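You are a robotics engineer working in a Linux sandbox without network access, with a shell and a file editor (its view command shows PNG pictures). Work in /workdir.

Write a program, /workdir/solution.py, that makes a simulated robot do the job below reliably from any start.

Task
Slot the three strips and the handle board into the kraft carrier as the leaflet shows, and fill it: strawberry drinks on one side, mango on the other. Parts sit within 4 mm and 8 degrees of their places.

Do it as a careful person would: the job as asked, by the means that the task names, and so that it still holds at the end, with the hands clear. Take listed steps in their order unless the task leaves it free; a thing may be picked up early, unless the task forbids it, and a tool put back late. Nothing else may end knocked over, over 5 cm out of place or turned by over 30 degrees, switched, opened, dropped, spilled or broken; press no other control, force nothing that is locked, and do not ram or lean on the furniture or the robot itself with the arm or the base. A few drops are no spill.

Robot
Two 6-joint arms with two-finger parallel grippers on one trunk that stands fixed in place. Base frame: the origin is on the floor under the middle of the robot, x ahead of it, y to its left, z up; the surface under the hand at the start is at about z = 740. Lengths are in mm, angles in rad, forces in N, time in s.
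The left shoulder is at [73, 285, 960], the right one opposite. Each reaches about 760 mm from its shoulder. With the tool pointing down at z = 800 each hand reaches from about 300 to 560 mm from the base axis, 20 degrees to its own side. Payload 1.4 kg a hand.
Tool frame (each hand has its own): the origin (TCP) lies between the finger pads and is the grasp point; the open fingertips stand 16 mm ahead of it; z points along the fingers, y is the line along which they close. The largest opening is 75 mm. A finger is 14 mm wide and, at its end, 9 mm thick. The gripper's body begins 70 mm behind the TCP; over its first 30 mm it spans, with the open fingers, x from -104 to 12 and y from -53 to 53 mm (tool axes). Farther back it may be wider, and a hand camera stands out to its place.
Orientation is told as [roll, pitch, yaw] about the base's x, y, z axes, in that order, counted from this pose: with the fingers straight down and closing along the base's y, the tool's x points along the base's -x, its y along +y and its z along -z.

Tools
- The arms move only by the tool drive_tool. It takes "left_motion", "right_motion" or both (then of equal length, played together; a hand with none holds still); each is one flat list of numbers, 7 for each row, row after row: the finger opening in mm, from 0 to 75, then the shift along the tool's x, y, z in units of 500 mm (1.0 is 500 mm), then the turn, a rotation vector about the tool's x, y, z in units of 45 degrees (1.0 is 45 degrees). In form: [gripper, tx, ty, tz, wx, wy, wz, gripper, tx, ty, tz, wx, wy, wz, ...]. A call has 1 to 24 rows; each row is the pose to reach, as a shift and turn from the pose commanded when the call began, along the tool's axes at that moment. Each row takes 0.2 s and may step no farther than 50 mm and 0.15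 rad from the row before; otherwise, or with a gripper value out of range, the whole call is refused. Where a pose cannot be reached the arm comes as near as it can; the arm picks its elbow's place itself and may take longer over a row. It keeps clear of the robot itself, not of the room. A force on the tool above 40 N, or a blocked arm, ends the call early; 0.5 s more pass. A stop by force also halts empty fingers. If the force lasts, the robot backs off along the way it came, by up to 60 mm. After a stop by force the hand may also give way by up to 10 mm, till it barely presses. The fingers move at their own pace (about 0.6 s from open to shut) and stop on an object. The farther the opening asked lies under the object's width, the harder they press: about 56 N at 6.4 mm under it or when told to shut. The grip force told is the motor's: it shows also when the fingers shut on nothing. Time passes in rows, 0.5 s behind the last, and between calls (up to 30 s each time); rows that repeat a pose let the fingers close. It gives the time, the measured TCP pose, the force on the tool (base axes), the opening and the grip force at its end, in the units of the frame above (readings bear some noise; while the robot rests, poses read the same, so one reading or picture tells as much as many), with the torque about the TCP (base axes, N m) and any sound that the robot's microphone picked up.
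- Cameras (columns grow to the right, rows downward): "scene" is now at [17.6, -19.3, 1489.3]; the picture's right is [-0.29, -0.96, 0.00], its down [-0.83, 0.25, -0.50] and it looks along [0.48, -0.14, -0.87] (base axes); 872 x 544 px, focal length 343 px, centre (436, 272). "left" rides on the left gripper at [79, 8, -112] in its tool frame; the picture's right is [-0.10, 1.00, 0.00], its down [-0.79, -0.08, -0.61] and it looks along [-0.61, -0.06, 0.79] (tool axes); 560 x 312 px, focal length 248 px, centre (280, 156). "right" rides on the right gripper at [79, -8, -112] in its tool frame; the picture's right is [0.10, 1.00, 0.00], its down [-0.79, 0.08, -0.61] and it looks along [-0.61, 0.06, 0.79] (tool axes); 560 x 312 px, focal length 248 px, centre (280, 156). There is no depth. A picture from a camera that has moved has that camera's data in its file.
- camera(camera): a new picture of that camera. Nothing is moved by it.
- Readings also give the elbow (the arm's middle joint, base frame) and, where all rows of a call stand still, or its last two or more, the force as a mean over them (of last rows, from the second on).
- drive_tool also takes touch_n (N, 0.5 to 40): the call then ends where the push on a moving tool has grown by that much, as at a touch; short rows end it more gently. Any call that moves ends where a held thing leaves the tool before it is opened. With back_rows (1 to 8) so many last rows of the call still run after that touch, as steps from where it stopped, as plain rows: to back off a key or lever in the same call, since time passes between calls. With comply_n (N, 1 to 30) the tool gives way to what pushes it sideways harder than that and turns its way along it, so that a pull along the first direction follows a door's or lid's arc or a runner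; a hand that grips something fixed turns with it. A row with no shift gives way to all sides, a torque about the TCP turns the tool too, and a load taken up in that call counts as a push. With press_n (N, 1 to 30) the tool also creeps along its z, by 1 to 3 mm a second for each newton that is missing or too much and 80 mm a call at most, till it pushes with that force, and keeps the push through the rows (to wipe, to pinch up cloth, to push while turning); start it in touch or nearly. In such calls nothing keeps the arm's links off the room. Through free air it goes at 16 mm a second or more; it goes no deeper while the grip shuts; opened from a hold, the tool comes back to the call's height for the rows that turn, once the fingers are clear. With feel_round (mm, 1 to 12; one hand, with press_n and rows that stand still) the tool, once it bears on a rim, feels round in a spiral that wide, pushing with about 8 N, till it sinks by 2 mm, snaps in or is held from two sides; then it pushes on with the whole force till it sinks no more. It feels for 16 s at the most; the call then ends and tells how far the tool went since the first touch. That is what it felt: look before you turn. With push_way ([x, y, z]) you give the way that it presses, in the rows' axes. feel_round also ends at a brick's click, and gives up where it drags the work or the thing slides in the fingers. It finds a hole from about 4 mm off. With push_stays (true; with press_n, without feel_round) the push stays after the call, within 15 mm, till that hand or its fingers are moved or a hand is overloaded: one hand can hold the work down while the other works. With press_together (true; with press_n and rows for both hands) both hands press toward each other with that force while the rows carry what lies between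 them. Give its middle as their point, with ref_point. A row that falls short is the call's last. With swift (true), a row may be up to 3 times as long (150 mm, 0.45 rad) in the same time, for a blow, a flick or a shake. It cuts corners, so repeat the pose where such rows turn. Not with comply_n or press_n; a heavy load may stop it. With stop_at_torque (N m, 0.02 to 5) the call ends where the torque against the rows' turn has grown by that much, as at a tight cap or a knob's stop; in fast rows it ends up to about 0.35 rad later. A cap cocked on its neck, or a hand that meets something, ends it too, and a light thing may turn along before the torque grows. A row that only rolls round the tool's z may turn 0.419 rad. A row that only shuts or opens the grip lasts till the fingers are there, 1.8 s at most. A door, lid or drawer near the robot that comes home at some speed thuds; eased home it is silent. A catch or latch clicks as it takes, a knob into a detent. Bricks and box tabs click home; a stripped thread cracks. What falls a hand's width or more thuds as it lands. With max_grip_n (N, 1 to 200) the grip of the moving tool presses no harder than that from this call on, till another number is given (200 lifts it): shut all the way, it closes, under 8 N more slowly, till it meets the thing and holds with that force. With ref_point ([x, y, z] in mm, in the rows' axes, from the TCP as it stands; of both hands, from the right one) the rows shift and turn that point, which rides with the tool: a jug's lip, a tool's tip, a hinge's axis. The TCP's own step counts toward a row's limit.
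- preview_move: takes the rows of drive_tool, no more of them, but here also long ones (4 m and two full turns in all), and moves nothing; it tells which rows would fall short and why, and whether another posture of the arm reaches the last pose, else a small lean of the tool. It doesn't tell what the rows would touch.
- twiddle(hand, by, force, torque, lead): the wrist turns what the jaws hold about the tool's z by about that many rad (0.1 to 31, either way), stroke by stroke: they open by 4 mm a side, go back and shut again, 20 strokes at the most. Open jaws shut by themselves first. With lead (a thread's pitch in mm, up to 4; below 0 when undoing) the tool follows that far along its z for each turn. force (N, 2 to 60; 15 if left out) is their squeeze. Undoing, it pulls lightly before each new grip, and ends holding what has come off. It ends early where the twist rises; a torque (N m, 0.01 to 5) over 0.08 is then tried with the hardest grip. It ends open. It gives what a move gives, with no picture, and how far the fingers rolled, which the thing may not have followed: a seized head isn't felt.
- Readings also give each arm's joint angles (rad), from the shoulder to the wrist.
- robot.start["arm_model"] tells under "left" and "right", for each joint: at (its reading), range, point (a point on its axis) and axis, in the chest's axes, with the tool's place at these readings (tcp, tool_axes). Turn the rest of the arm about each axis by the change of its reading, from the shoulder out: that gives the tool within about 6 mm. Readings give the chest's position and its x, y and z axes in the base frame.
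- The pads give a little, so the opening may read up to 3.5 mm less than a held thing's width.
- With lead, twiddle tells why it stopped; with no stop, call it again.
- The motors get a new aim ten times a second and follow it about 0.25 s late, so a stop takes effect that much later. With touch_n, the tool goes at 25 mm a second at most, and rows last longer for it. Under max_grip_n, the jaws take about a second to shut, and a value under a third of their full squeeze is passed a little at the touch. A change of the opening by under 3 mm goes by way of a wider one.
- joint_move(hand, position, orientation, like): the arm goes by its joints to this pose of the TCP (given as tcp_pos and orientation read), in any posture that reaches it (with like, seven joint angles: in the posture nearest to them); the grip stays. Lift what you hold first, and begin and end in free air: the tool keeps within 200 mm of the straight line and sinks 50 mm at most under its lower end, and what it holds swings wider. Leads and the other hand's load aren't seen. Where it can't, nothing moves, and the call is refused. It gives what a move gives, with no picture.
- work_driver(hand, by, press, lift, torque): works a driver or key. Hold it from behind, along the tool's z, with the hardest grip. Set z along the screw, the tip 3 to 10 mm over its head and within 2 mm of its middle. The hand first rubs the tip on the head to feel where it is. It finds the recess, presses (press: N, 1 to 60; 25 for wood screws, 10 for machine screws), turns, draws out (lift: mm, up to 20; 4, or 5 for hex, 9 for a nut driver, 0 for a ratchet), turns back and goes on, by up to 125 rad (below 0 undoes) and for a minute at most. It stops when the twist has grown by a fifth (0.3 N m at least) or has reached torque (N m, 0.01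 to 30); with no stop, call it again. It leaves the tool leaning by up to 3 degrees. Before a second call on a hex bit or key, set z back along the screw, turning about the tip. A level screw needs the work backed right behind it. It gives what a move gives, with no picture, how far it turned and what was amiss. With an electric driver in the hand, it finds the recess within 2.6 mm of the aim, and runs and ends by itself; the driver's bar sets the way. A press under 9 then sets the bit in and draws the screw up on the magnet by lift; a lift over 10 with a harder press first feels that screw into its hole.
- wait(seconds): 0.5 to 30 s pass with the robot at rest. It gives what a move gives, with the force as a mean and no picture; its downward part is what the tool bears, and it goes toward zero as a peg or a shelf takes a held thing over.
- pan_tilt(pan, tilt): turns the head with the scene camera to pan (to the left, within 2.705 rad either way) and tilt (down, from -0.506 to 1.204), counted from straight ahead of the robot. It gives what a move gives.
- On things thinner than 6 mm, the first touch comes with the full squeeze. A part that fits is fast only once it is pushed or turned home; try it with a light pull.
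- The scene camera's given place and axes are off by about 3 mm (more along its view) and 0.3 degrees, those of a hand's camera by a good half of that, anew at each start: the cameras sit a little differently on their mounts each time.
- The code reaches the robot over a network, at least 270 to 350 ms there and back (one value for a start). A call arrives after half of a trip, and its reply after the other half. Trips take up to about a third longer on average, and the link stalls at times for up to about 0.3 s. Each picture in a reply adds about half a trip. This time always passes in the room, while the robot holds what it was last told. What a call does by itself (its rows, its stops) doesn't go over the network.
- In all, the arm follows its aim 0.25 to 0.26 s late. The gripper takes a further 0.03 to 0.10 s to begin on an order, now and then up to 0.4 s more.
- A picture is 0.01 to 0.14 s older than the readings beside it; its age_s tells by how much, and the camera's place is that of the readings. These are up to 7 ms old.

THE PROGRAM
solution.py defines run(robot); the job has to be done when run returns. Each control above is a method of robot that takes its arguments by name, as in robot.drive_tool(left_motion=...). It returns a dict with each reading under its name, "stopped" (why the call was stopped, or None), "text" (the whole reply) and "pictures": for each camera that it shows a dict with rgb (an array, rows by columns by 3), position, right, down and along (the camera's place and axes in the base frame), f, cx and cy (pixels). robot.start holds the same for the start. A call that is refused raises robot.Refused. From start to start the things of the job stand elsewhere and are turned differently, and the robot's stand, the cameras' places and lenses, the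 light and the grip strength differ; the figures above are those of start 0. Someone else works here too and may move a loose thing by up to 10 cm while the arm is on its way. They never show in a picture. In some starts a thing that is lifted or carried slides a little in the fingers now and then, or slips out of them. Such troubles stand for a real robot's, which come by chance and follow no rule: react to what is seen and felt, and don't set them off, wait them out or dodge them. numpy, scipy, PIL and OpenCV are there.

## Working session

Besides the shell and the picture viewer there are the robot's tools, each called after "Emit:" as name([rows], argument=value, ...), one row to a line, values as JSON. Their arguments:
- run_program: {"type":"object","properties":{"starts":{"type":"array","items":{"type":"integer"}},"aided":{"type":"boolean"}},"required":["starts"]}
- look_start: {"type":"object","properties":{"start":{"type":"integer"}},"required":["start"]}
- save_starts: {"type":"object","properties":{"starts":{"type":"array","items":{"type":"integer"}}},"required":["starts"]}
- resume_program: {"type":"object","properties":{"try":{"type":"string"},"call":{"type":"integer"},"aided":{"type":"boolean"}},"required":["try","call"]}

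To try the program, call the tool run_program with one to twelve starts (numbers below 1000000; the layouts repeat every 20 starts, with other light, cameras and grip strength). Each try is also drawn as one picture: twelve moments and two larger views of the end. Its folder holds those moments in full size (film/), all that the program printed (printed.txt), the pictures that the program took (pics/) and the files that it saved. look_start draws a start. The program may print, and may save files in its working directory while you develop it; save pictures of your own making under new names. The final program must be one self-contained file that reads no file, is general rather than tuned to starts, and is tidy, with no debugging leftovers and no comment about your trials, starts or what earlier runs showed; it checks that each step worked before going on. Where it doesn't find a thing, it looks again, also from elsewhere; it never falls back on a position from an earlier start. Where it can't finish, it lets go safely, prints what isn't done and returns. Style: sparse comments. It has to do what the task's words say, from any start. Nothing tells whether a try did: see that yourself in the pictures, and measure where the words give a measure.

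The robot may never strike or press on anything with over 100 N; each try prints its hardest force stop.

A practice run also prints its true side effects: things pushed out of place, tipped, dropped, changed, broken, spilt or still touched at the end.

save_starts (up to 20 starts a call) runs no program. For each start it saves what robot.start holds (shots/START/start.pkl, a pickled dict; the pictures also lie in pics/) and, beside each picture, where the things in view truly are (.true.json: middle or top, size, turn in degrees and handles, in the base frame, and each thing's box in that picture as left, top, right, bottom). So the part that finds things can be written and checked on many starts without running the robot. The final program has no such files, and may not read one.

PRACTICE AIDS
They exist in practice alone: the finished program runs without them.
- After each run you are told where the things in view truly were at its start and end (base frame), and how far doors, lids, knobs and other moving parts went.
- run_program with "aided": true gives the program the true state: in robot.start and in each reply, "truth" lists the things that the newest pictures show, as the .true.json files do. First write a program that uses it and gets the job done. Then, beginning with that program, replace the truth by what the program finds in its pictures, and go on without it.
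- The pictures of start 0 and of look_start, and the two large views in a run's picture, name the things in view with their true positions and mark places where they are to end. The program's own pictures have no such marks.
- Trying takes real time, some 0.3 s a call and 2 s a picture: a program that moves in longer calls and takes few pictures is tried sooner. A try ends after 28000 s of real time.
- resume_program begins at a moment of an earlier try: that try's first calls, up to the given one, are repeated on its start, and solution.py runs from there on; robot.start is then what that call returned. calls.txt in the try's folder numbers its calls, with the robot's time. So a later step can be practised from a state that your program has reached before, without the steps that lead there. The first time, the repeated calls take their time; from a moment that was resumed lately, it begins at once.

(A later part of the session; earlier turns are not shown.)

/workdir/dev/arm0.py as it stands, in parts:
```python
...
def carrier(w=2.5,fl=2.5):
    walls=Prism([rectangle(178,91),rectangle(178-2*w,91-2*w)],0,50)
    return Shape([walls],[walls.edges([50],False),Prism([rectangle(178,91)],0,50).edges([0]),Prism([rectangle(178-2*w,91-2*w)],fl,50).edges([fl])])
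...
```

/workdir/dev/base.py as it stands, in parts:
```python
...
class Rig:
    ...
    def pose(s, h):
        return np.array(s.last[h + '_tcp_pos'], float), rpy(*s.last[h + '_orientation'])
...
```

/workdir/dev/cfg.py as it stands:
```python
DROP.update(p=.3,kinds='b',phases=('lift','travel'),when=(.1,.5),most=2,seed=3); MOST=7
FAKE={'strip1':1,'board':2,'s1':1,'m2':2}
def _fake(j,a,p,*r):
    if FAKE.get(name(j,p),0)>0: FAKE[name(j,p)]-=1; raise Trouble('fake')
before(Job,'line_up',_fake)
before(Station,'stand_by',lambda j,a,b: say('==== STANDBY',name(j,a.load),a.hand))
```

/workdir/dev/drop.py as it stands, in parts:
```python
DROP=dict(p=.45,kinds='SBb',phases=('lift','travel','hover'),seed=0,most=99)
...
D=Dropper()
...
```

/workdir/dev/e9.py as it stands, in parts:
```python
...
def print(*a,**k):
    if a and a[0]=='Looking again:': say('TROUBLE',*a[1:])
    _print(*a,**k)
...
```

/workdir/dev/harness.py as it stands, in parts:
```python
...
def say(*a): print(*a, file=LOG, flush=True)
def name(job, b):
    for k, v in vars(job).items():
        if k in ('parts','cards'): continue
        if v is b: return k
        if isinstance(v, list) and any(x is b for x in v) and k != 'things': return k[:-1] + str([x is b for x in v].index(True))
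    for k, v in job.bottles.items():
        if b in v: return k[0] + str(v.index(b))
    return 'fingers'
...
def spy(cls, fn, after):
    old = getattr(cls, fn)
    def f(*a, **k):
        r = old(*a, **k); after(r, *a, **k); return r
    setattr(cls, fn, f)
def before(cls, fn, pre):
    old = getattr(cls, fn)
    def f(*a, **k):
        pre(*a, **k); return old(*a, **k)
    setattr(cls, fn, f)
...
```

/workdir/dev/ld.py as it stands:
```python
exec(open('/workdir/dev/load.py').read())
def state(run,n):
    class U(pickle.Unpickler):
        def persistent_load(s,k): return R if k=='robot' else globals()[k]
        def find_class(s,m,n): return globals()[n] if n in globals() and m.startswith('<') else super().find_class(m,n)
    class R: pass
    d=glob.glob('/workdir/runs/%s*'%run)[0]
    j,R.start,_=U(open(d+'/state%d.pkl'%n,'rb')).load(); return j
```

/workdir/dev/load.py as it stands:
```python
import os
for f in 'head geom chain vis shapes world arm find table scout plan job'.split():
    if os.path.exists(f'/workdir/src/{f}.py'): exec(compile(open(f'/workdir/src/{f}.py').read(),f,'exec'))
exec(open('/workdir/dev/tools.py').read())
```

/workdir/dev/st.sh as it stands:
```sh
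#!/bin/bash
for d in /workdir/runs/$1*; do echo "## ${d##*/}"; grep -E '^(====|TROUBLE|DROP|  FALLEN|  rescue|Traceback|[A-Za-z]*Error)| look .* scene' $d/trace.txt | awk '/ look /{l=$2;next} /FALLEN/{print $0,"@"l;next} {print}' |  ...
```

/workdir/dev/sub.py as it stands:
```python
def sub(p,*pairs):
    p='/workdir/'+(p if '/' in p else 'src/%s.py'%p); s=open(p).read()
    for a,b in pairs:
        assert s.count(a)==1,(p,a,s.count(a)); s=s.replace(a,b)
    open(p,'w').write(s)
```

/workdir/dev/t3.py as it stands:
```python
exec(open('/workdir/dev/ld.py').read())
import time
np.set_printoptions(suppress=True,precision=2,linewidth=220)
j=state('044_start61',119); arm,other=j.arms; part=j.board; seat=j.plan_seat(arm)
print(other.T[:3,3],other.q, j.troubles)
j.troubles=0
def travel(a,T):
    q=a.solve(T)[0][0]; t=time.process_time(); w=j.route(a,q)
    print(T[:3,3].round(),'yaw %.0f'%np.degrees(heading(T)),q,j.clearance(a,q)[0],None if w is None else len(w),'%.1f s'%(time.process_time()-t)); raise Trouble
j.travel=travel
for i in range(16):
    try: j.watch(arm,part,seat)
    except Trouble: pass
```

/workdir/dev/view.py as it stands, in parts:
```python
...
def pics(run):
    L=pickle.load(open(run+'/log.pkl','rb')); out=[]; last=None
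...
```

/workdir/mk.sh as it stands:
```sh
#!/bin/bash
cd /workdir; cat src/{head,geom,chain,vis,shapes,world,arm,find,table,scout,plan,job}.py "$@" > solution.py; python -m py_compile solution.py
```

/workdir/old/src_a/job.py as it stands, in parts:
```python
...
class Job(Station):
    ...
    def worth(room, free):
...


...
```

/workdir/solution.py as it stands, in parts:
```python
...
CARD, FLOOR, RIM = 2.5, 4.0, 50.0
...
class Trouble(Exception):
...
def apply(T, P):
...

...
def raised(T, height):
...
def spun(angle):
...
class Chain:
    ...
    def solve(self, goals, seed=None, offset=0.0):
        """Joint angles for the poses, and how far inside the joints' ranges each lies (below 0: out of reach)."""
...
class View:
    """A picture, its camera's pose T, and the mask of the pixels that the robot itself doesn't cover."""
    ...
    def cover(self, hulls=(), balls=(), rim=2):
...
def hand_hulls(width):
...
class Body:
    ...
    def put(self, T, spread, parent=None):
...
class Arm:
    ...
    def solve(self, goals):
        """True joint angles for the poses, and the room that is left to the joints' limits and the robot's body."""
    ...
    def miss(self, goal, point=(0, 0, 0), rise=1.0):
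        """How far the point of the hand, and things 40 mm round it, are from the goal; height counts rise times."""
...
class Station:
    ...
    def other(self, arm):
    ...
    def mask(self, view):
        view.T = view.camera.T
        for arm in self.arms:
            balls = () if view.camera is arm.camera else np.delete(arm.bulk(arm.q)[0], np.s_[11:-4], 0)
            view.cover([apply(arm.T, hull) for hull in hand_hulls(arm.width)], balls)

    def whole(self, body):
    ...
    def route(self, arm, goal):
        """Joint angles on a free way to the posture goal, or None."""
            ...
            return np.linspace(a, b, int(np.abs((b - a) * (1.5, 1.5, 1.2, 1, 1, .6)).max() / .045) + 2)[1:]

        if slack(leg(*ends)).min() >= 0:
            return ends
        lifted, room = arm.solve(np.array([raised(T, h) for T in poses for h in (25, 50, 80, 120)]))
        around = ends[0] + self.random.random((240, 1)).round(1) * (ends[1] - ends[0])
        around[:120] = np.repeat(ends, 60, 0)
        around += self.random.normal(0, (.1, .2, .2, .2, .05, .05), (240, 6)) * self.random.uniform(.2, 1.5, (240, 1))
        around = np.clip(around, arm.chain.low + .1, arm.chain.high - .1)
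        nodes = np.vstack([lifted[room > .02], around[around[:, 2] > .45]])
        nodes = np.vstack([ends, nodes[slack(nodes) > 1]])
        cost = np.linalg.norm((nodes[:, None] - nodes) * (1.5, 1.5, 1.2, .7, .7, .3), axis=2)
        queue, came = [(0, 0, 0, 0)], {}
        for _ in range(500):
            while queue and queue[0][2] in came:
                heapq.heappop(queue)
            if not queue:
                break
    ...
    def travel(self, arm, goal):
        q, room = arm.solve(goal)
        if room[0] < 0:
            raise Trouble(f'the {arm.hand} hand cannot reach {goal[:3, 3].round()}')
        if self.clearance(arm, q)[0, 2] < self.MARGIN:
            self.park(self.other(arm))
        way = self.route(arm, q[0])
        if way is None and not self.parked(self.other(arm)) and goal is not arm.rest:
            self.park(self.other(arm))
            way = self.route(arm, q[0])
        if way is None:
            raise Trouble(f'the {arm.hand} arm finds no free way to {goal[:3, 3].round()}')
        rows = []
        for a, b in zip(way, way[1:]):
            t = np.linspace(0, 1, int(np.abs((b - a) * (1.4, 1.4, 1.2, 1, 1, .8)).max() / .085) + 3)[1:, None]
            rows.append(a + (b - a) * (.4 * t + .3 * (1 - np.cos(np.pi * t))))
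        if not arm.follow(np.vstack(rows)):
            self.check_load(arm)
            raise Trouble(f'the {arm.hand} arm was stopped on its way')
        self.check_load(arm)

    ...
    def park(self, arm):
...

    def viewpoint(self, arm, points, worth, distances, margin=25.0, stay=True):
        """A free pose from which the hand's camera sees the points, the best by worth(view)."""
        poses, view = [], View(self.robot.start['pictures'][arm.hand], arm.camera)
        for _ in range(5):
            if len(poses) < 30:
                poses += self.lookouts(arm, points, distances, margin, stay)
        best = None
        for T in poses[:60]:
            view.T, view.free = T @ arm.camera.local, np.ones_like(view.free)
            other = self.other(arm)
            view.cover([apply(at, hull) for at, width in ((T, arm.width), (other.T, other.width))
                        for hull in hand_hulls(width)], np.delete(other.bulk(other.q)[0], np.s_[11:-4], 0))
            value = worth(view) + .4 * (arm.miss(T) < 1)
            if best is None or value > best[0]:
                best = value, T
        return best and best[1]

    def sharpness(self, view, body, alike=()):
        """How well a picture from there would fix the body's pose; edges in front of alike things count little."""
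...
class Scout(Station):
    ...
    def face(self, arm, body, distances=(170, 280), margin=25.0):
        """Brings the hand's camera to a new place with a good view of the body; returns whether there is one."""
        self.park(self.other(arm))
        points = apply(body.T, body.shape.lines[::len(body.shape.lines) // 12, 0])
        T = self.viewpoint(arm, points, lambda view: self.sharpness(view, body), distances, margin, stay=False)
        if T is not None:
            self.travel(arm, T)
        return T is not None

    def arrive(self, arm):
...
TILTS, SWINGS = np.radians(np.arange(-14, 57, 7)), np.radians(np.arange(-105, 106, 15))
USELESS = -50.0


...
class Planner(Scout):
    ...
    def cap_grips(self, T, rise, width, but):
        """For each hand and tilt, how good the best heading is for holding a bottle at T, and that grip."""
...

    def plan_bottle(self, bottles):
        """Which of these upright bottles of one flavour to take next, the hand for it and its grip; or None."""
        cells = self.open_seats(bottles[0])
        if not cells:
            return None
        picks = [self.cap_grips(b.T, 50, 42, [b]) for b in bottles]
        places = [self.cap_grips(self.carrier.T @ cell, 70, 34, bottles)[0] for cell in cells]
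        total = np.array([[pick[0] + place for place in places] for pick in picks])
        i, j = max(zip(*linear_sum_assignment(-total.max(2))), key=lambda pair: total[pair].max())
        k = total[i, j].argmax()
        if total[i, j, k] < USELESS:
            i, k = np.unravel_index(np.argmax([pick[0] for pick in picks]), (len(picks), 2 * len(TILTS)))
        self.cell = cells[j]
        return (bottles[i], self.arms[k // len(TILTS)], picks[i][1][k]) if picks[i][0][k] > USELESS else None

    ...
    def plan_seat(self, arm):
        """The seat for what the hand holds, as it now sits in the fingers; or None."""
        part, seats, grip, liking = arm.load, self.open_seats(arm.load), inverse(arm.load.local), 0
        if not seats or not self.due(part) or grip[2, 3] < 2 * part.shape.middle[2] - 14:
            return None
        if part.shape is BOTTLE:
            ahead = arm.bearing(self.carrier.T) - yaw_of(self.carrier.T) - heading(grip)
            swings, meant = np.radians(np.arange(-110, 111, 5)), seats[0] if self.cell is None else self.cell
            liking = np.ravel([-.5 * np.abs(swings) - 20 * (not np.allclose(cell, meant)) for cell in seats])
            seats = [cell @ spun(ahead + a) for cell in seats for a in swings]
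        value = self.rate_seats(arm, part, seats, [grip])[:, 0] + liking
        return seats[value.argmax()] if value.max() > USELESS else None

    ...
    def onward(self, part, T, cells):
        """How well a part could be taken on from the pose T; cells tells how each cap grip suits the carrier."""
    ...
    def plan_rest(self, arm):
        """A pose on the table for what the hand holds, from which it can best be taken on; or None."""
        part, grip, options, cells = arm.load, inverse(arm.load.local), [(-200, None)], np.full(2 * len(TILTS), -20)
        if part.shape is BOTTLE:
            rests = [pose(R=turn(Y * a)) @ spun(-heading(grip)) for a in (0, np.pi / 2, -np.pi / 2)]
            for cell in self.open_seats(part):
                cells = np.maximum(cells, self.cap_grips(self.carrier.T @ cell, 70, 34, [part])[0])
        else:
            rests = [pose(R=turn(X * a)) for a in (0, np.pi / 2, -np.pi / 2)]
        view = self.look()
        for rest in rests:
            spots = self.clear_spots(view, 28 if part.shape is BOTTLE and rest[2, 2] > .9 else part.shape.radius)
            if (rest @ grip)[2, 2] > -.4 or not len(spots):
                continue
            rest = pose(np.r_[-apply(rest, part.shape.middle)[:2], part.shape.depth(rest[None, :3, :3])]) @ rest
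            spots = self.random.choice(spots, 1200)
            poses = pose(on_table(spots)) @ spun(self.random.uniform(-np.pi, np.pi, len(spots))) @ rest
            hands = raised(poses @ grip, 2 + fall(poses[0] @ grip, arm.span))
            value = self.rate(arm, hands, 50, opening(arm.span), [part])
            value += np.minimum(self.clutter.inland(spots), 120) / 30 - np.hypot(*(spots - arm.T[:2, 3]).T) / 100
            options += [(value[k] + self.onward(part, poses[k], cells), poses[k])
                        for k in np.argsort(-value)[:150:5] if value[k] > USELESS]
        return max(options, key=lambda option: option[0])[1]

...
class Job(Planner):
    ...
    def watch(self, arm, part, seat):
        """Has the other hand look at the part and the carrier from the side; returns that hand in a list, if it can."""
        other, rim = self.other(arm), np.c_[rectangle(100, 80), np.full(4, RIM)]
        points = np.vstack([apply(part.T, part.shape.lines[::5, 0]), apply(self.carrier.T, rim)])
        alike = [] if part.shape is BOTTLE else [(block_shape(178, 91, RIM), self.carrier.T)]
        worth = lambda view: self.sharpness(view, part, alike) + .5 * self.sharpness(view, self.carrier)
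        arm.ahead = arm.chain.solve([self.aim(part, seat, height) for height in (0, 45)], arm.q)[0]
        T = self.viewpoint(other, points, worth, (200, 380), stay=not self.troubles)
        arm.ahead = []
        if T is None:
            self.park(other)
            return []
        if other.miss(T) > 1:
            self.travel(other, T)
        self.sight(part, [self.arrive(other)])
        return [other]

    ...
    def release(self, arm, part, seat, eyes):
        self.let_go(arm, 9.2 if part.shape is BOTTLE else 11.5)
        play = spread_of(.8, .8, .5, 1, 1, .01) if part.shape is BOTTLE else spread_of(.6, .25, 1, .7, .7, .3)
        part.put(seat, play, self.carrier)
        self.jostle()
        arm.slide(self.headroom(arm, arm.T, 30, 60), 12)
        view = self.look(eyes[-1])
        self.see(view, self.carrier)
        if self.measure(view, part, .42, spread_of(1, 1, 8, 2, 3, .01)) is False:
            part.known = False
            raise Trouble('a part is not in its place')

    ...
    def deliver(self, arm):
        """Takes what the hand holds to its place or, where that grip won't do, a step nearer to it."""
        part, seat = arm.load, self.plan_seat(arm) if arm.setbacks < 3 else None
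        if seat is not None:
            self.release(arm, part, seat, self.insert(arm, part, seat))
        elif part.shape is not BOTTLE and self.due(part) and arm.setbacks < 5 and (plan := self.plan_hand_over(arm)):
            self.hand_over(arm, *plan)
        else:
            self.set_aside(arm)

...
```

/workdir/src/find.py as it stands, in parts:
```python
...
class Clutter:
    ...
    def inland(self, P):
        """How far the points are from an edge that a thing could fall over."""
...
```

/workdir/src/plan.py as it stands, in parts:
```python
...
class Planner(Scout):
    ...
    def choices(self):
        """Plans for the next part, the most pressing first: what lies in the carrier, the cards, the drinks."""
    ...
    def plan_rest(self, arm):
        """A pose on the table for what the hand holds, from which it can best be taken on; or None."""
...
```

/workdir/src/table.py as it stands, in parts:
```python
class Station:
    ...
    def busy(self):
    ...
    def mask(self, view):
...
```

```bash
cd /workdir && python - <<'E'
exec(open('dev/sub.py').read())
sub('table',
('''        around = np.clip(around, arm.chain.low + .1, arm.chain.high - .1)
''','''        around[::3, 0] -= self.random.uniform(0, .8, 80)
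        around = np.clip(around, arm.chain.low + .1, arm.chain.high - .1)
'''),
('''            raise Trouble(f'the {arm.hand} arm finds no free way to {goal[:3, 3].round()}')
        rows = []
''','''            raise Trouble(f'the {arm.hand} arm finds no free way to {goal[:3, 3].round()}')
        self.drive(arm, way)

    def drive(self, arm, way):
        rows = []
'''),
('''    def viewpoint(self, arm, points, worth, distances, margin=25.0, stay=True):
        """A free pose from which the hand's camera sees the points, the best by worth(view)."""
        poses, view = [], View(self.robot.start['pictures'][arm.hand], arm.camera)
''','''    def take_view(self, arm, points, worth, distances, margin=25.0, stay=True):
        """Brings the hand's camera to where it sees the points best, by worth(view); returns whether it can."""
        poses, options, view = [], [], View(self.robot.start['pictures'][arm.hand], arm.camera)
'''),
('''        best = None
        for T in poses[:60]:
''','''        for T in poses[:60]:
'''),
('''            value = worth(view) + .4 * (arm.miss(T) < 1)
            if best is None or value > best[0]:
                best = value, T
        return best and best[1]
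''','''            options.append((worth(view) + .4 * (arm.miss(T) < 1), T))
        barred = []
        for _, T in sorted(options, key=lambda option: -option[0]):
            if arm.miss(T) < 1:
                return True
            if len(barred) < 4 and all(np.linalg.norm((T - other)[:3, 3]) > 80 for other in barred):
                way = self.route(arm, arm.solve(T)[0][0])
                if way is not None:
                    self.drive(arm, way)
                    return True
                barred.append(T)
        return False
'''),
('''            view.cover([apply(arm.T, hull) for hull in hand_hulls(arm.width)], balls)
''','''            load = [apply(arm.load.T, arm.load.shape.skin)] if arm.load and view.camera is self.head else []
            view.cover([apply(arm.T, hull) for hull in hand_hulls(arm.width)] + load, balls)
'''))
sub('scout',
('''        T = self.viewpoint(arm, points, lambda view: self.sharpness(view, body), distances, margin, stay=False)
        if T is not None:
            self.travel(arm, T)
        return T is not None
''','''        return self.take_view(arm, points, lambda view: self.sharpness(view, body), distances, margin, stay=False)
'''))
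sub('job',
('''        T = self.viewpoint(other, points, worth, (200, 380), stay=not self.troubles)
        arm.ahead = []
        if T is None:
            self.park(other)
            return []
        if other.miss(T) > 1:
            self.travel(other, T)
''','''        placed = self.take_view(other, points, worth, (200, 380), stay=not self.troubles)
        arm.ahead = []
        if not placed:
            self.park(other)
            return []
'''),
('''        part.put(seat, play, self.carrier)
''','''        part.put(raised(seat, FLOOR - seat[2, 3]), play, self.carrier)
'''),
('''self.plan_seat(arm) if arm.setbacks < 3 else None''','''self.plan_seat(arm) if arm.setbacks % 4 < 3 else None'''))
sub('plan',
('''USELESS = -50.0
''','''SHORTS = np.array([0.0, 16.0])  # a hand that can't get down behind the handle lets a bottle slide the last bit
USELESS = -50.0
'''),
('''    def plan_bottle(self, bottles):
''','''    def cell_grips(self, cell, but):
        """For each hand and tilt, how good it is for putting a bottle into the cell."""
        return np.max([self.cap_grips(raised(self.carrier.T @ cell, h), 70, 34, but)[0] - h / 2 for h in SHORTS], 0)

    def plan_bottle(self, bottles):
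'''),
('''[self.cap_grips(self.carrier.T @ cell, 70, 34, bottles)[0] for cell in cells]''','''[self.cell_grips(cell, bottles) for cell in cells]'''),
('''self.cap_grips(self.carrier.T @ cell, 70, 34, [part])[0])''','''self.cell_grips(cell, [part]))'''),
('''            liking = np.ravel([-.5 * np.abs(swings) - 20 * (not np.allclose(cell, meant)) for cell in seats])
            seats = [cell @ spun(ahead + a) for cell in seats for a in swings]
''','''            liking = -.5 * (np.abs(swings) + SHORTS[:, None])
            liking = np.ravel([liking - 20 * (not np.allclose(cell, meant)) for cell in seats])
            seats = [raised(cell, h) @ spun(ahead + a) for cell in seats for h in SHORTS for a in swings]
'''),
('''            options += [(value[k] + self.onward(part, poses[k], cells), poses[k])
                        for k in np.argsort(-value)[:150:5] if value[k] > USELESS]
''','''            order = np.argsort(-value)[:np.sum(value > USELESS)]
            spread = order[np.sort(np.unique(spots[order] // 45 @ (1, 100), return_index=True)[1])]
            options += [(value[k] + self.onward(part, poses[k], cells), poses[k]) for k in [*spread[:40], *order[1:50:5]]]
'''))
E
./mk.sh; awk 'length>120' solution.py; grep -n "viewpoint" src/*.py dev/*.py | head; sed -i 's/^def travel(a,T):/def drive(a,w):/; s/    q=a.solve(T)\[0\]\[0\].*/    T=a.chain.forward(w[-1])/; s/    print(T\[:3,3\].round().*/    print(T[:3,3].round(),"yaw %.0f"%np.degrees(heading(T)),len(w),"%.1f s"%(time.process_time()-t0)); raise Trouble/; s/^j.travel=travel/j.drive=drive/; s/    try: j.watch/    t0=time.process_time()\n    try: j.watch/' dev/t3.py; python dev/t3.py
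```

```text
            options += [(value[k] + self.onward(part, poses[k], cells), poses[k]) for k in [*spread[:40], *order[1:50:5]]]
[ 192.23 -201.57  940.78] [ 0.93 -0.55  2.39  1.2   1.59 -1.52] 1
[ 467. -139.  946.] yaw 78 5 6.9 s
[468. -51. 908.] yaw 94 4 6.4 s
[476. -89. 931.] yaw 86 5 5.0 s
[ 112. -155.  969.] yaw 98 2 9.8 s
[ 223. -195.  914.] yaw 4 4 3.8 s
[ 458. -115.  941.] yaw 81 4 3.2 s
[ 146. -179.  969.] yaw -18 2 9.3 s
[483. -94. 922.] yaw 85 4 8.5 s
[ 467. -104.  896.] yaw 86 4 4.6 s
[ 465. -114.  960.] yaw 68 4 4.5 s
[ 460. -111.  898.] yaw 73 4 4.3 s
[ 467. -132.  897.] yaw 82 4 6.1 s
[ 451. -125.  903.] yaw 69 4 8.7 s
[ 445. -114.  900.] yaw 61 4 3.5 s
[ 448. -124.  910.] yaw 62 4 2.2 s
[ 451. -147.  952.] yaw 67 4 3.1 s
```

```bash
cd /workdir && python - <<'E'
exec(open('dev/sub.py').read())
sub('plan',
('''            spread = order[np.sort(np.unique(spots[order] // 45 @ (1, 100), return_index=True)[1])]
            options += [(value[k] + self.onward(part, poses[k], cells), poses[k]) for k in [*spread[:40], *order[1:50:5]]]
''','''            firsts = np.sort(np.unique(spots[order] // 45 @ (1, 100), return_index=True)[1])
            for k in [*order[firsts[:40]], *order[1:50:5]]:
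                options.append((value[k] + self.onward(part, poses[k], cells), poses[k]))
'''))
E
cat > dev/t4.py <<'E'
exec(open('/workdir/dev/ld.py').read())
import time
np.set_printoptions(suppress=True,precision=1,linewidth=220)
P=pickle.load(open('/workdir/runs/044_start68/pics.pkl','rb'))
def viewat(j,n):
    e=[e for e in P if e['hand']=='scene' and e['call']>n][0]
    v=View(dict(e['pic'],rgb=cv2.imdecode(e['pic']['rgb'],1)),j.head); j.mask(v); return v
for n in (345,364,495,520,564):
    j=state('044_start68',n); t=time.process_time(); p=next(filter(None,j.choices()),None)
    print(n,p[0].T[:3,3],p[1].hand,'tilt %.0f'%np.degrees(np.arccos(-p[2][2,2])),j.cell[:2,3],'%.1f s'%(time.process_time()-t))
for n in (468,486,535,555,572):
    j=state('044_start68',n); arm=j.busy(); t=time.process_time(); s=j.plan_seat(arm)
    print(n,'seat',None if s is None else s[:3,3],'%.1f s'%(time.process_time()-t))
    j.look=lambda: viewat(j,n); t=time.process_time(); T=j.plan_rest(arm)
    print('   rest',T[:3,3],T[:3,2],'from',arm.T[:3,3],'inland',j.clutter.inland(T[None,:3,3]),'%.1f s'%(time.process_time()-t))
E
python dev/t4.py
```

```text
345 [ 473.2 -286.7  811.2] right tilt 14 [21.5 22. ] 2.6 s
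364 [553.2 -65.9 739.7] right tilt 28 [-65.2  22. ] 2.0 s
495 [ 424.1 -188.4  740. ] right tilt 14 [21.5 22. ] 1.1 s
520 [530.  -33.4 759. ] right tilt 66 [21.5 22. ] 1.3 s
564 [ 412.2 -142.   740. ] left tilt 28 [-21.5  22. ] 0.7 s
468 seat None 0.0 s
   rest [ 506.8 -365.9  759.3] [-0.1  1.   0. ] from [ 442.6 -211.6  833.2] inland [216.] 12.7 s
486 seat None 0.1 s
   rest [ 444. -204.  740.] [0. 0. 1.] from [ 441.9 -195.9  838.2] inland [155.] 27.1 s
535 seat None 0.0 s
   rest [ 423.6 -175.7  759.1] [-0.7  0.8  0. ] from [523.9 -49.2 849.6] inland [135.] 14.7 s
555 seat [-21.5  22.   20. ] 0.1 s
   rest [348. -84. 740.] [0. 0. 1.] from [ 383.1 -149.8  841. ] inland [60.] 25.3 s
572 seat None 0.1 s
   rest [348. -84. 740.] [0. 0. 1.] from [ 407.9 -144.8  901.9] inland [60.] 16.0 s
```

```bash
cd /workdir && sed -i "s/^FAKE=.*/FAKE={'board':3,'m2':1}/" dev/cfg.py && ./dev/mk; awk 'length>120' src/*.py
```

```text
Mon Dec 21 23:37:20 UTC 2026
```

Emit:
run_program(starts=[61,68], aided=true)

```text
start 61: the program ran to its end; ended at 1107 s after 483 calls; force stops 0; side effects: none; picture: runs/045_start61/film.png
truly, at the start (base frame, mm): kraft drinks carrier middle [290.0, 20.0, 765.0], turned -91.0 degrees; cross strip middle [270.0, 185.0, 771.0], turned -90.0 degrees; cross strip middle [315.0, 185.0, 771.0], turned -90.0 degrees; cross strip middle [360.0, 185.0, 771.0], turned -90.0 degrees; handle board middle [437.0, 130.0, 798.0], turned -90.0 degrees; strawberry drink middle [392.0, -19.0, 782.0], turned 147.0 degrees; strawberry drink middle [410.0, -266.0, 782.0], turned 19.0 degrees; strawberry drink middle [249.0, -268.0, 782.0], turned -4.0 degrees; strawberry drink middle [426.0, -92.0, 782.0], turned -103.0 degrees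; mango drink middle [257.0, -146.0, 782.0], turned -68.0 degrees; mango drink middle [332.0, -158.0, 782.0], turned -66.0 degrees; mango drink middle [335.0, -273.0, 782.0], turned -16.0 degrees; mango drink middle [406.0, -153.0, 782.0], turned 4.0 degrees; leaflet middle [578.0, -7.0, 873.0], turned -90.0 degrees; double-sided tape roll middle [295.0, -375.0, 752.0], turned -90.0 degrees; narrow hub middle [415.0, -400.0, 793.0], turned -90.0 degrees
truly, at the end (base frame, mm): kraft drinks carrier middle [291.0, 19.0, 765.0], turned -91.0 degrees; cross strip middle [293.0, 63.0, 771.0], turned -1.0 degrees; cross strip middle [292.0, 19.0, 771.0], turned -1.0 degrees; cross strip middle [291.0, -24.0, 771.0], turned -1.0 degrees; handle board middle [292.0, 19.0, 798.0], turned -91.0 degrees; strawberry drink middle [271.0, 84.0, 786.0], turned 146.0 degrees; strawberry drink middle [270.0, -1.0, 786.0], turned -92.0 degrees; strawberry drink middle [272.0, 41.0, 786.0], turned 103.0 degrees; strawberry drink middle [270.0, -46.0, 786.0], turned -94.0 degrees; mango drink middle [312.0, -46.0, 786.0], turned -47.0 degrees; mango drink middle [315.0, 83.0, 786.0], turned -47.0 degrees; mango drink middle [314.0, -3.0, 786.0], turned -16.0 degrees; mango drink middle [315.0, 39.0, 786.0], turned -17.0 degrees; double-sided tape roll middle [295.0, -375.0, 752.0], turned -90.0 degrees; narrow hub middle [415.0, -400.0, 793.0], turned -90.0 degrees; tape dispenser middle [324.0, -540.0, 785.0], turned -90.0 degrees
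truly, parts that move: light switch rocker turns from -7 (shut) to 7 (open) degrees: 7 at the start, 7 to 7 on the way, 7 at the end; door lever turns from 0 (shut) to 40 (open) degrees: -0 at the start, -0 to -0 on the way, -0 at the end
Looking again: fake
Looking again: fake
Looking again: fake
Looking again: there is no spot to put a part down on
inject travel call 227
Looking again: a part slipped out of the fingers
call 245 stopped: stopped in row 8 (right hand): the held thing left the tool; the commanded pose is now the measured one
Looking again: a part slipped out of the fingers
inject lift call 263
Looking again: a part slipped out of the fingers
Looking again: fake
The carrier is built and filled.
seated 12 cpu 301

start 68: the program ran to its end; ended at 1261 s after 553 calls; force stops 0; side effects: none; picture: runs/045_start68/film.png
truly, at the start (base frame, mm): kraft drinks carrier middle [442.0, 12.0, 765.0], turned -104.0 degrees; cross strip middle [370.0, 185.0, 771.0], turned -90.0 degrees; cross strip middle [415.0, 185.0, 771.0], turned -90.0 degrees; cross strip middle [460.0, 185.0, 771.0], turned -90.0 degrees; handle board middle [537.0, 130.0, 798.0], turned -90.0 degrees; strawberry drink middle [356.0, -133.0, 782.0], turned -98.0 degrees; strawberry drink middle [511.0, -127.0, 782.0], turned -108.0 degrees; strawberry drink middle [395.0, -269.0, 782.0], turned -12.0 degrees; strawberry drink middle [434.0, -139.0, 782.0], turned 119.0 degrees; mango drink middle [544.0, -60.0, 782.0], turned 92.0 degrees; mango drink middle [358.0, -193.0, 782.0], turned 28.0 degrees; mango drink middle [422.0, -204.0, 782.0], turned 168.0 degrees; mango drink middle [468.0, -280.0, 782.0], turned 174.0 degrees; double-sided tape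 roll middle [395.0, -375.0, 752.0], turned -90.0 degrees; narrow hub middle [515.0, -400.0, 793.0], turned -90.0 degrees; leaflet middle [681.0, -26.0, 873.0], turned -90.0 degrees
truly, at the end (base frame, mm): kraft drinks carrier middle [440.0, 12.0, 765.0], turned -104.0 degrees; cross strip middle [451.0, 54.0, 771.0], turned -14.0 degrees; cross strip middle [441.0, 12.0, 771.0], turned -14.0 degrees; cross strip middle [430.0, -30.0, 771.0], turned -14.0 degrees; handle board middle [441.0, 12.0, 798.0], turned -104.0 degrees; strawberry drink middle [437.0, 80.0, 786.0], turned -100.0 degrees; strawberry drink middle [413.0, -3.0, 786.0], turned -81.0 degrees; strawberry drink middle [405.0, -46.0, 786.0], turned 13.0 degrees; strawberry drink middle [426.0, 38.0, 786.0], turned 166.0 degrees; mango drink middle [456.0, -15.0, 786.0], turned 140.0 degrees; mango drink middle [444.0, -57.0, 786.0], turned -27.0 degrees; mango drink middle [466.0, 28.0, 786.0], turned -73.0 degrees; mango drink middle [478.0, 68.0, 786.0], turned 170.0 degrees; double-sided tape roll middle [395.0, -375.0, 752.0], turned -90.0 degrees; tape dispenser middle [424.0, -540.0, 785.0], turned -90.0 degrees; narrow hub middle [515.0, -400.0, 793.0], turned -90.0 degrees
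truly, parts that move: light switch rocker turns from -7 (shut) to 7 (open) degrees: 7 at the start, 7 to 7 on the way, 7 at the end
Looking again: fake
Looking again: fake
Looking again: fake
Looking again: there is no spot to put a part down on
inject travel call 344
Looking again: a part slipped out of the fingers
inject travel call 360
Looking again: a part slipped out of the fingers
Looking again: fake
The carrier is built and filled.
seated 12 cpu 369
```

```bash
cd /workdir; ./dev/st.sh 045; grep -n "INSERT m" -A60 runs/045_start68/trace.txt | grep -E "====|off|jaws|travel" | tail -70 | cut -c1-110
```

```text
## 045_start61
PICK strip0 l; INSERT strip0 l; PICK strip1 l; INSERT strip1 l; PICK strip2 l; INSERT strip2 l; PICK board l; INSERT board l; TROUBLE fake
STANDBY board left
INSERT board l; TROUBLE fake
STANDBY board left
INSERT board l; TROUBLE fake
STANDBY board left
ASIDE board left
TROUBLE there is no spot to put a part down on
STANDBY board left
INSERT board l; PICK s1 l; INSERT s1 l; PICK s3 r; INSERT s3 r; PICK s2 r; INSERT s2 r; DROP (('travel'), 0.48347816547268996) 15 32
TROUBLE a part slipped out of the fingers
 FALLEN BOTTLE strawberry 1 [ 358.8 -180.9 769.7] axis [-0.3 -0.9 0.4] 0.60/32 truth off 16 cpu 2 @71
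 FALLEN BOTTLE strawberry 2 [ 363.3 -182.7 757.3] axis [-0. -1. -0.] 0.77/68 truth off 8 cpu 4 @71
PICK s0 r; TROUBLE a part slipped out of the fingers
PICK s0 r; DROP (('lift'), 0.36312811971213577) 2 8
TROUBLE a part slipped out of the fingers
PICK s0 r; INSERT s0 r;  rescue -93.0 left [ 0.1 9.9 87.7]
PICK m0 l; INSERT m0 l;  rescue -93.0 left [ 0.1 9.7 87.9]
PICK m1 r; INSERT m1 r;  rescue -93.0 left [ 0.1 7.6 89.6]
PICK m3 r; INSERT m3 r;  rescue -1.6 right [ 0.1 3.5 42.7]
PICK s2 r; ASIDE s2 right
 rescue 14.5 left [-0.1 9.9 87.6]
PICK s2 l; ASIDE s2 left
PICK s2 r; INSERT s2 r; PICK m2 r; INSERT m2 r; TROUBLE fake
STANDBY m2 right
INSERT m2 r; 
## 045_start68
PICK strip0 l; INSERT strip0 l; PICK strip1 l; INSERT strip1 l; PICK strip2 l; INSERT strip2 l; PICK board l; INSERT board l; TROUBLE fake
STANDBY board left
INSERT board l; TROUBLE fake
STANDBY board left
INSERT board l; TROUBLE fake
STANDBY board left
ASIDE board left
TROUBLE there is no spot to put a part down on
STANDBY board left
INSERT board l; PICK s3 l; INSERT s3 l; PICK s0 r; INSERT s0 r; PICK s2 l; INSERT s2 l; PICK s1 l; INSERT s1 l; PICK m0 r; INSERT m0 r; PICK m2 r; INSERT m2 r; DROP (('travel'), 0.488974386897043) 4 10
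TROUBLE a part slipped out of the fingers
 FALLEN BOTTLE mango 1 [550.3 -29.6 764.2] axis [ 0.3 -0.9 -0.1] 0.78/28 truth off 9 cpu 2 @101
 FALLEN BOTTLE mango 2 [553.3 -29.3 759.4] axis [ 0.3 -1. -0. ] 0.88/61 truth off 9 cpu 4 @101
PICK m3 r; INSERT m3 r; DROP (('travel'), 0.3826203950480337) 9 25
TROUBLE a part slipped out of the fingers
 FALLEN BOTTLE mango 1 [562.5 -22.6 762.9] axis [ 0.2 -1. 0.1] 0.72/28 truth off 11 cpu 2 @106
 FALLEN BOTTLE mango 2 [564.1 -21. 759.1] axis [ 0.3 -1. -0. ] 0.83/84 truth off 11 cpu 4 @106
 FALLEN BOTTLE mango 1 [542. -19.2 790.5] axis [ 0.2 -1. -0. ] 0.66/28 truth off 35 cpu 2 @106
 FALLEN BOTTLE mango 2 [552.3 -92.6 759.6] axis [ 0.9 0.4 -0. ] 0.84/79 truth off 10 cpu 4 @106
PICK m1 r; INSERT m1 r;  rescue -93.0 left [ 8.1 2.1 89.2]
 rescue -3.5 right [ 0.3 3.8 35.6]
PICK m3 r; ASIDE m3 right
 rescue -14.1 right [7.2 4.3 7.3]
PICK m2 r; ASIDE m2 right
 rescue 5.3 right [ 2.2 1.3 51.6]
PICK m2 r; ASIDE m2 right
PICK m2 r; INSERT m2 r; TROUBLE fake
STANDBY m2 right
INSERT m2 r;  rescue 9.2 right [-1.2 9.9 87.5]
PICK m3 r; ASIDE m3 right
PICK m3 l; INSERT m3 l; 
901-   off [0.37 1.69 51.85 | 0.2 -0.0 -0.3]
919-   off [-0.41 -1.36 58.69 | -0.2 -0.0 -0.0]
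921-   off [0.79 0.46 47.50 | 0.0 -0.1 0.1]
923-   off [0.75 0.70 38.85 | 0.0 -0.1 -0.1]
925-   off [0.91 0.74 20.25 | 0.0 -0.1 -0.0]
927-   off [-0.10 0.03 -0.09 | -0.1 -0.0 -0.1]
965:==== INSERT m2 right
966-DROP (np.str_('travel'), 0.488974386897043) 4 10
969-  jaws left 34.0 -> 34.1
970-  jaws right 0.0 -> 0.0
971-  jaws right 36.8 -> 37.1
972- travel right [ 235. -410.  985.] yaw -23 tilt 6 miss 1.5
979-  FALLEN BOTTLE mango 1 [550.3 -29.6 764.2] axis [ 0.3 -0.9 -0.1] 0.78/28 truth off 9 cpu 2
989-  FALLEN BOTTLE mango 2 [553.3 -29.3 759.4] axis [ 0.3 -1.  -0. ] 0.88/61 truth off 9 cpu 4
992-==== PICK m3 right span 24.8 at [-5.4 -1.3 90.1] z [ 0.5  0.1 -0.9] y [-0.2  1.  -0. ]
993- travel right [ 423.3 -210.7  885.1] yaw 14 tilt 28 miss 1.6
1015-  jaws right 0 -> 23.9
1020:==== INSERT m3 right
1021-DROP (np.str_('travel'), 0.3826203950480337) 9 25
1024-  jaws left 34.0 -> 34.1
1025-  jaws right 0.0 -> 0.0
1026-  jaws right 36.8 -> 36.8
1027- travel right [ 235. -410.  985.] yaw -23 tilt 6 miss 3.5
1041- travel right [ 235. -410.  985.] yaw -23 tilt 6 miss 1.5
1050-  FALLEN BOTTLE mango 1 [562.5 -22.6 762.9] axis [ 0.2 -1.   0.1] 0.72/28 truth off 11 cpu 2
1053-  FALLEN BOTTLE mango 2 [564.1 -21.  759.1] axis [ 0.3 -1.  -0. ] 0.83/84 truth off 11 cpu 4
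1055-  FALLEN BOTTLE mango 1 [542.  -19.2 790.5] axis [ 0.2 -1.  -0. ] 0.66/28 truth off 35 cpu 2
1056- travel left [235. 410. 985.] yaw 23 tilt 6 miss 3.7
1061-  FALLEN BOTTLE mango 2 [552.3 -92.6 759.6] axis [ 0.9  0.4 -0. ] 0.84/79 truth off 10 cpu 4
1064-==== PICK m1 right span 24.8 at [-4.8 -3.  90.1] z [ 0.4  0.2 -0.9] y [-0.5  0.8 -0. ]
1065- travel right [ 469.6 -289.6  885.2] yaw 32 tilt 28 miss 1.3
1077-  jaws right 0 -> 23.1
1082:==== INSERT m1 right
1083- travel right [501.1  57.1 924.8] yaw 28 tilt 29 miss 3.2
1119-   off [-1.17 -0.29 60.00 | -0.3 -0.1 0.0]
1121-   off [1.24 2.10 47.04 | 0.3 -0.4 -0.1]
1123-   off [0.30 0.14 33.67 | -0.2 -0.1 0.3]
1125-   off [-0.02 -0.68 16.90 | -0.1 -0.1 0.1]
1127-   off [0.80 -0.50 -0.26 | 0.1 -0.2 -0.0]
1135-   off [1.13 -1.19 -0.43 | 0.1 -0.2 0.0]
1137-  jaws right 34.0 -> 34.1
1293:==== INSERT m2 right
1294- travel right [479.2 -23.8 907.3] yaw -12 tilt 14 miss 6.3
1307-  jaws left 34.0 -> 34.1
1308-  jaws right 0.0 -> 23.1
1310- travel left [235. 410. 985.] yaw 23 tilt 6 miss 3.1
1311-==== STANDBY m2 right
1312- travel right [ 492.2 -151.9  967.6] yaw -25 tilt 14 miss 0.9
1319:==== INSERT m2 right
1320- travel right [479.3 -23.4 907.3] yaw -12 tilt 14 miss 4.1
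1340-   off [0.35 -0.62 59.90 | -0.2 0.0 -0.0]
1342-   off [0.00 0.47 47.08 | 0.3 -0.0 0.1]
1344-   off [-0.80 -0.61 38.24 | -0.1 0.1 -0.3]
1346-   off [0.23 1.08 17.77 | 0.2 -0.0 0.0]
1348-   off [-0.44 0.40 -0.30 | 0.1 -0.0 -0.1]
1356-   off [0.03 0.70 -0.95 | 0.2 -0.0 -0.2]
1358-  jaws right 34.0 -> 34.3
1369-==== PICK m3 right span 24.8 at [-1.2  9.9 87.5] z [-0.5  0.4 -0.8] y [0.4 0.9 0.2]
1370- travel right [ 383.5 -163.   822.2] yaw -24 tilt -35 miss 4.6
1435:==== INSERT m3 left
1436- travel left [481.1  21.3 914.7] yaw -17 tilt 14 miss 2.9
1456-   off [2.01 1.32 58.34 | 0.3 -0.1 -0.4]
1465-   off [0.83 0.10 59.71 | -0.1 -0.2 0.0]
1467-   off [-1.01 0.32 50.17 | 0.2 0.1 0.2]
1469-   off [0.24 -0.23 37.21 | -0.2 -0.0 -0.1]
1471-   off [1.13 -0.12 19.32 | -0.1 -0.2 -0.1]
1473-   off [0.68 0.22 -0.55 | 0.0 0.1 0.0]
1481-   off [0.27 -0.31 -0.70 | -0.1 0.1 -0.1]
1483-  jaws left 34.0 -> 34.2
1494-  jaws left 34.0 -> 34.2
```

```bash
cd /workdir && cat > dev/cfg.py <<'E'
DROP.update(p=0); MOST=7
SHORTS=np.array([16.])
SHIFT={'strip1':(50,-60,.2),'s2':(-40,70,-.15),'m1':(20,-25,.05)}
def _shift(j,a):
    s=SHIFT.pop(name(j,a.load),None)
    if s: say('==== SHIFT',s); T=j.carrier.local; j.carrier.local=pose((s[0],s[1],0))@T@spun(s[2])
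def _shift_after(r,j,a,goal):
    if a.load and D.phase=='travel': _shift(j,a)
spy(Station,'travel',_shift_after)
before(Station,'stand_by',lambda j,a,b: say('==== STANDBY',name(j,a.load),a.hand))
E
./dev/mk
```

```text
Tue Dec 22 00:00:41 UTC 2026
```

Emit:
run_program(starts=[62,76], aided=true)

```text
start 62: the program ran to its end; ended at 942 s after 414 calls; force stops 0; side effects: drinks handle is still touched; drinks strawberry4 is still touched; picture: runs/046_start62/film.png
truly, at the start (base frame, mm): kraft drinks carrier middle [423.0, 74.0, 765.0], turned -87.0 degrees; cross strip middle [370.0, 235.0, 771.0], turned -90.0 degrees; cross strip middle [415.0, 235.0, 771.0], turned -90.0 degrees; cross strip middle [460.0, 235.0, 771.0], turned -90.0 degrees; handle board middle [537.0, 180.0, 798.0], turned -90.0 degrees; strawberry drink middle [421.0, -85.0, 782.0], turned 165.0 degrees; strawberry drink middle [577.0, -206.0, 782.0], turned -144.0 degrees; strawberry drink middle [365.0, -220.0, 782.0], turned -1.0 degrees; strawberry drink middle [520.0, -39.0, 782.0], turned -92.0 degrees; mango drink middle [368.0, -154.0, 782.0], turned -79.0 degrees; mango drink middle [311.0, 73.0, 782.0], turned -21.0 degrees; mango drink middle [490.0, -177.0, 782.0], turned -30.0 degrees; mango drink middle [483.0, -109.0, 782.0], turned -90.0 degrees; double-sided tape roll middle [395.0, -325.0, 752.0], turned -90.0 degrees; narrow hub middle [515.0, -350.0, 793.0], turned -90.0 degrees; tape dispenser middle [424.0, -490.0, 785.0], turned -90.0 degrees
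truly, at the end (base frame, mm): kraft drinks carrier middle [467.0, 251.0, 929.0], turned -56.0 degrees; cross strip middle [441.0, 285.0, 940.0], turned 33.0 degrees; cross strip middle [466.0, 249.0, 937.0], turned 33.0 degrees; cross strip middle [490.0, 213.0, 935.0], turned 33.0 degrees; handle board middle [459.0, 242.0, 964.0], turned -55.0 degrees; strawberry drink middle [408.0, 287.0, 944.0], turned -151.0 degrees; strawberry drink middle [431.0, 252.0, 943.0], turned -114.0 degrees; strawberry drink middle [480.0, 180.0, 939.0], turned 62.0 degrees; strawberry drink middle [457.0, 218.0, 943.0], turned 111.0 degrees; mango drink middle [368.0, -154.0, 782.0], turned -79.0 degrees; mango drink middle [468.0, 277.0, 956.0], turned 53.0 degrees; mango drink middle [395.0, -72.0, 782.0], turned -35.0 degrees; mango drink middle [488.0, -118.0, 782.0], turned -85.0 degrees; double-sided tape roll middle [395.0, -325.0, 752.0], turned -90.0 degrees; narrow hub middle [515.0, -350.0, 793.0], turned -90.0 degrees; leaflet middle [681.0, 100.0, 873.0], turned -91.0 degrees
Looking again: a thing is not where it was
call 205 stopped: stopped in row 7 (right hand): the held thing left the tool; the commanded pose is now the measured one
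Looking again: a part slipped out of the fingers
Looking again: a thing is not where it was
Looking again: a thing is not where it was
Looking again: the part in the fingers is not as it should be
Looking again: the carrier, the rack or the stand is not to be seen
Looking again: the carrier, the rack or the stand is not to be seen
Looking again: the carrier, the rack or the stand is not to be seen
Looking again: the carrier, the rack or the stand is not to be seen
Looking again: the carrier, the rack or the stand is not to be seen
seated 4 cpu 249

start 76: the program ran to its end; ended at 812 s after 400 calls; force stops 0; side effects: none; picture: runs/046_start76/film.png
truly, at the start (base frame, mm): kraft drinks carrier middle [385.0, 74.0, 765.0], turned -89.0 degrees; cross strip middle [370.0, 235.0, 771.0], turned -90.0 degrees; cross strip middle [415.0, 235.0, 771.0], turned -90.0 degrees; cross strip middle [460.0, 235.0, 771.0], turned -90.0 degrees; handle board middle [537.0, 180.0, 798.0], turned -90.0 degrees; strawberry drink middle [536.0, -233.0, 782.0], turned -66.0 degrees; strawberry drink middle [383.0, -131.0, 782.0], turned -59.0 degrees; strawberry drink middle [517.0, -138.0, 782.0], turned -173.0 degrees; strawberry drink middle [332.0, -214.0, 782.0], turned 110.0 degrees; mango drink middle [418.0, -216.0, 782.0], turned -90.0 degrees; mango drink middle [449.0, -147.0, 782.0], turned 85.0 degrees; mango drink middle [503.0, -54.0, 782.0], turned -157.0 degrees; mango drink middle [524.0, 39.0, 782.0], turned 103.0 degrees; tape dispenser middle [424.0, -490.0, 785.0], turned -90.0 degrees; double-sided tape roll middle [395.0, -325.0, 752.0], turned -90.0 degrees; kraft tape roll middle [395.0, -655.0, 758.0], turned -90.0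 degrees
truly, at the end (base frame, mm): kraft drinks carrier middle [384.0, 73.0, 765.0], turned -89.0 degrees; cross strip middle [384.0, 116.0, 771.0], turned 1.0 degrees; cross strip middle [385.0, 73.0, 771.0], turned 1.0 degrees; cross strip middle [386.0, 29.0, 771.0], turned 1.0 degrees; handle board middle [385.0, 72.0, 798.0], turned -89.0 degrees; strawberry drink middle [364.0, 6.0, 786.0], turned -29.0 degrees; strawberry drink middle [363.0, 137.0, 786.0], turned -40.0 degrees; strawberry drink middle [365.0, 95.0, 786.0], turned -125.0 degrees; strawberry drink middle [362.0, 52.0, 786.0], turned 167.0 degrees; mango drink middle [408.0, 8.0, 786.0], turned -110.0 degrees; mango drink middle [408.0, 53.0, 786.0], turned 62.0 degrees; mango drink middle [406.0, 138.0, 786.0], turned -93.0 degrees; mango drink middle [407.0, 94.0, 786.0], turned 132.0 degrees; tape dispenser middle [424.0, -490.0, 785.0], turned -90.0 degrees; double-sided tape roll middle [395.0, -325.0, 752.0], turned -90.0 degrees; narrow hub middle [515.0, -350.0, 793.0], turned -90.0 degrees
truly, parts that move: light switch rocker turns from -7 (shut) to 7 (open) degrees: 7 at the start, 7 to 7 on the way, 7 at the end
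Looking again: a thing is not where it was
Looking again: a thing is not where it was
The carrier is built and filled.
seated 12 cpu 193
```

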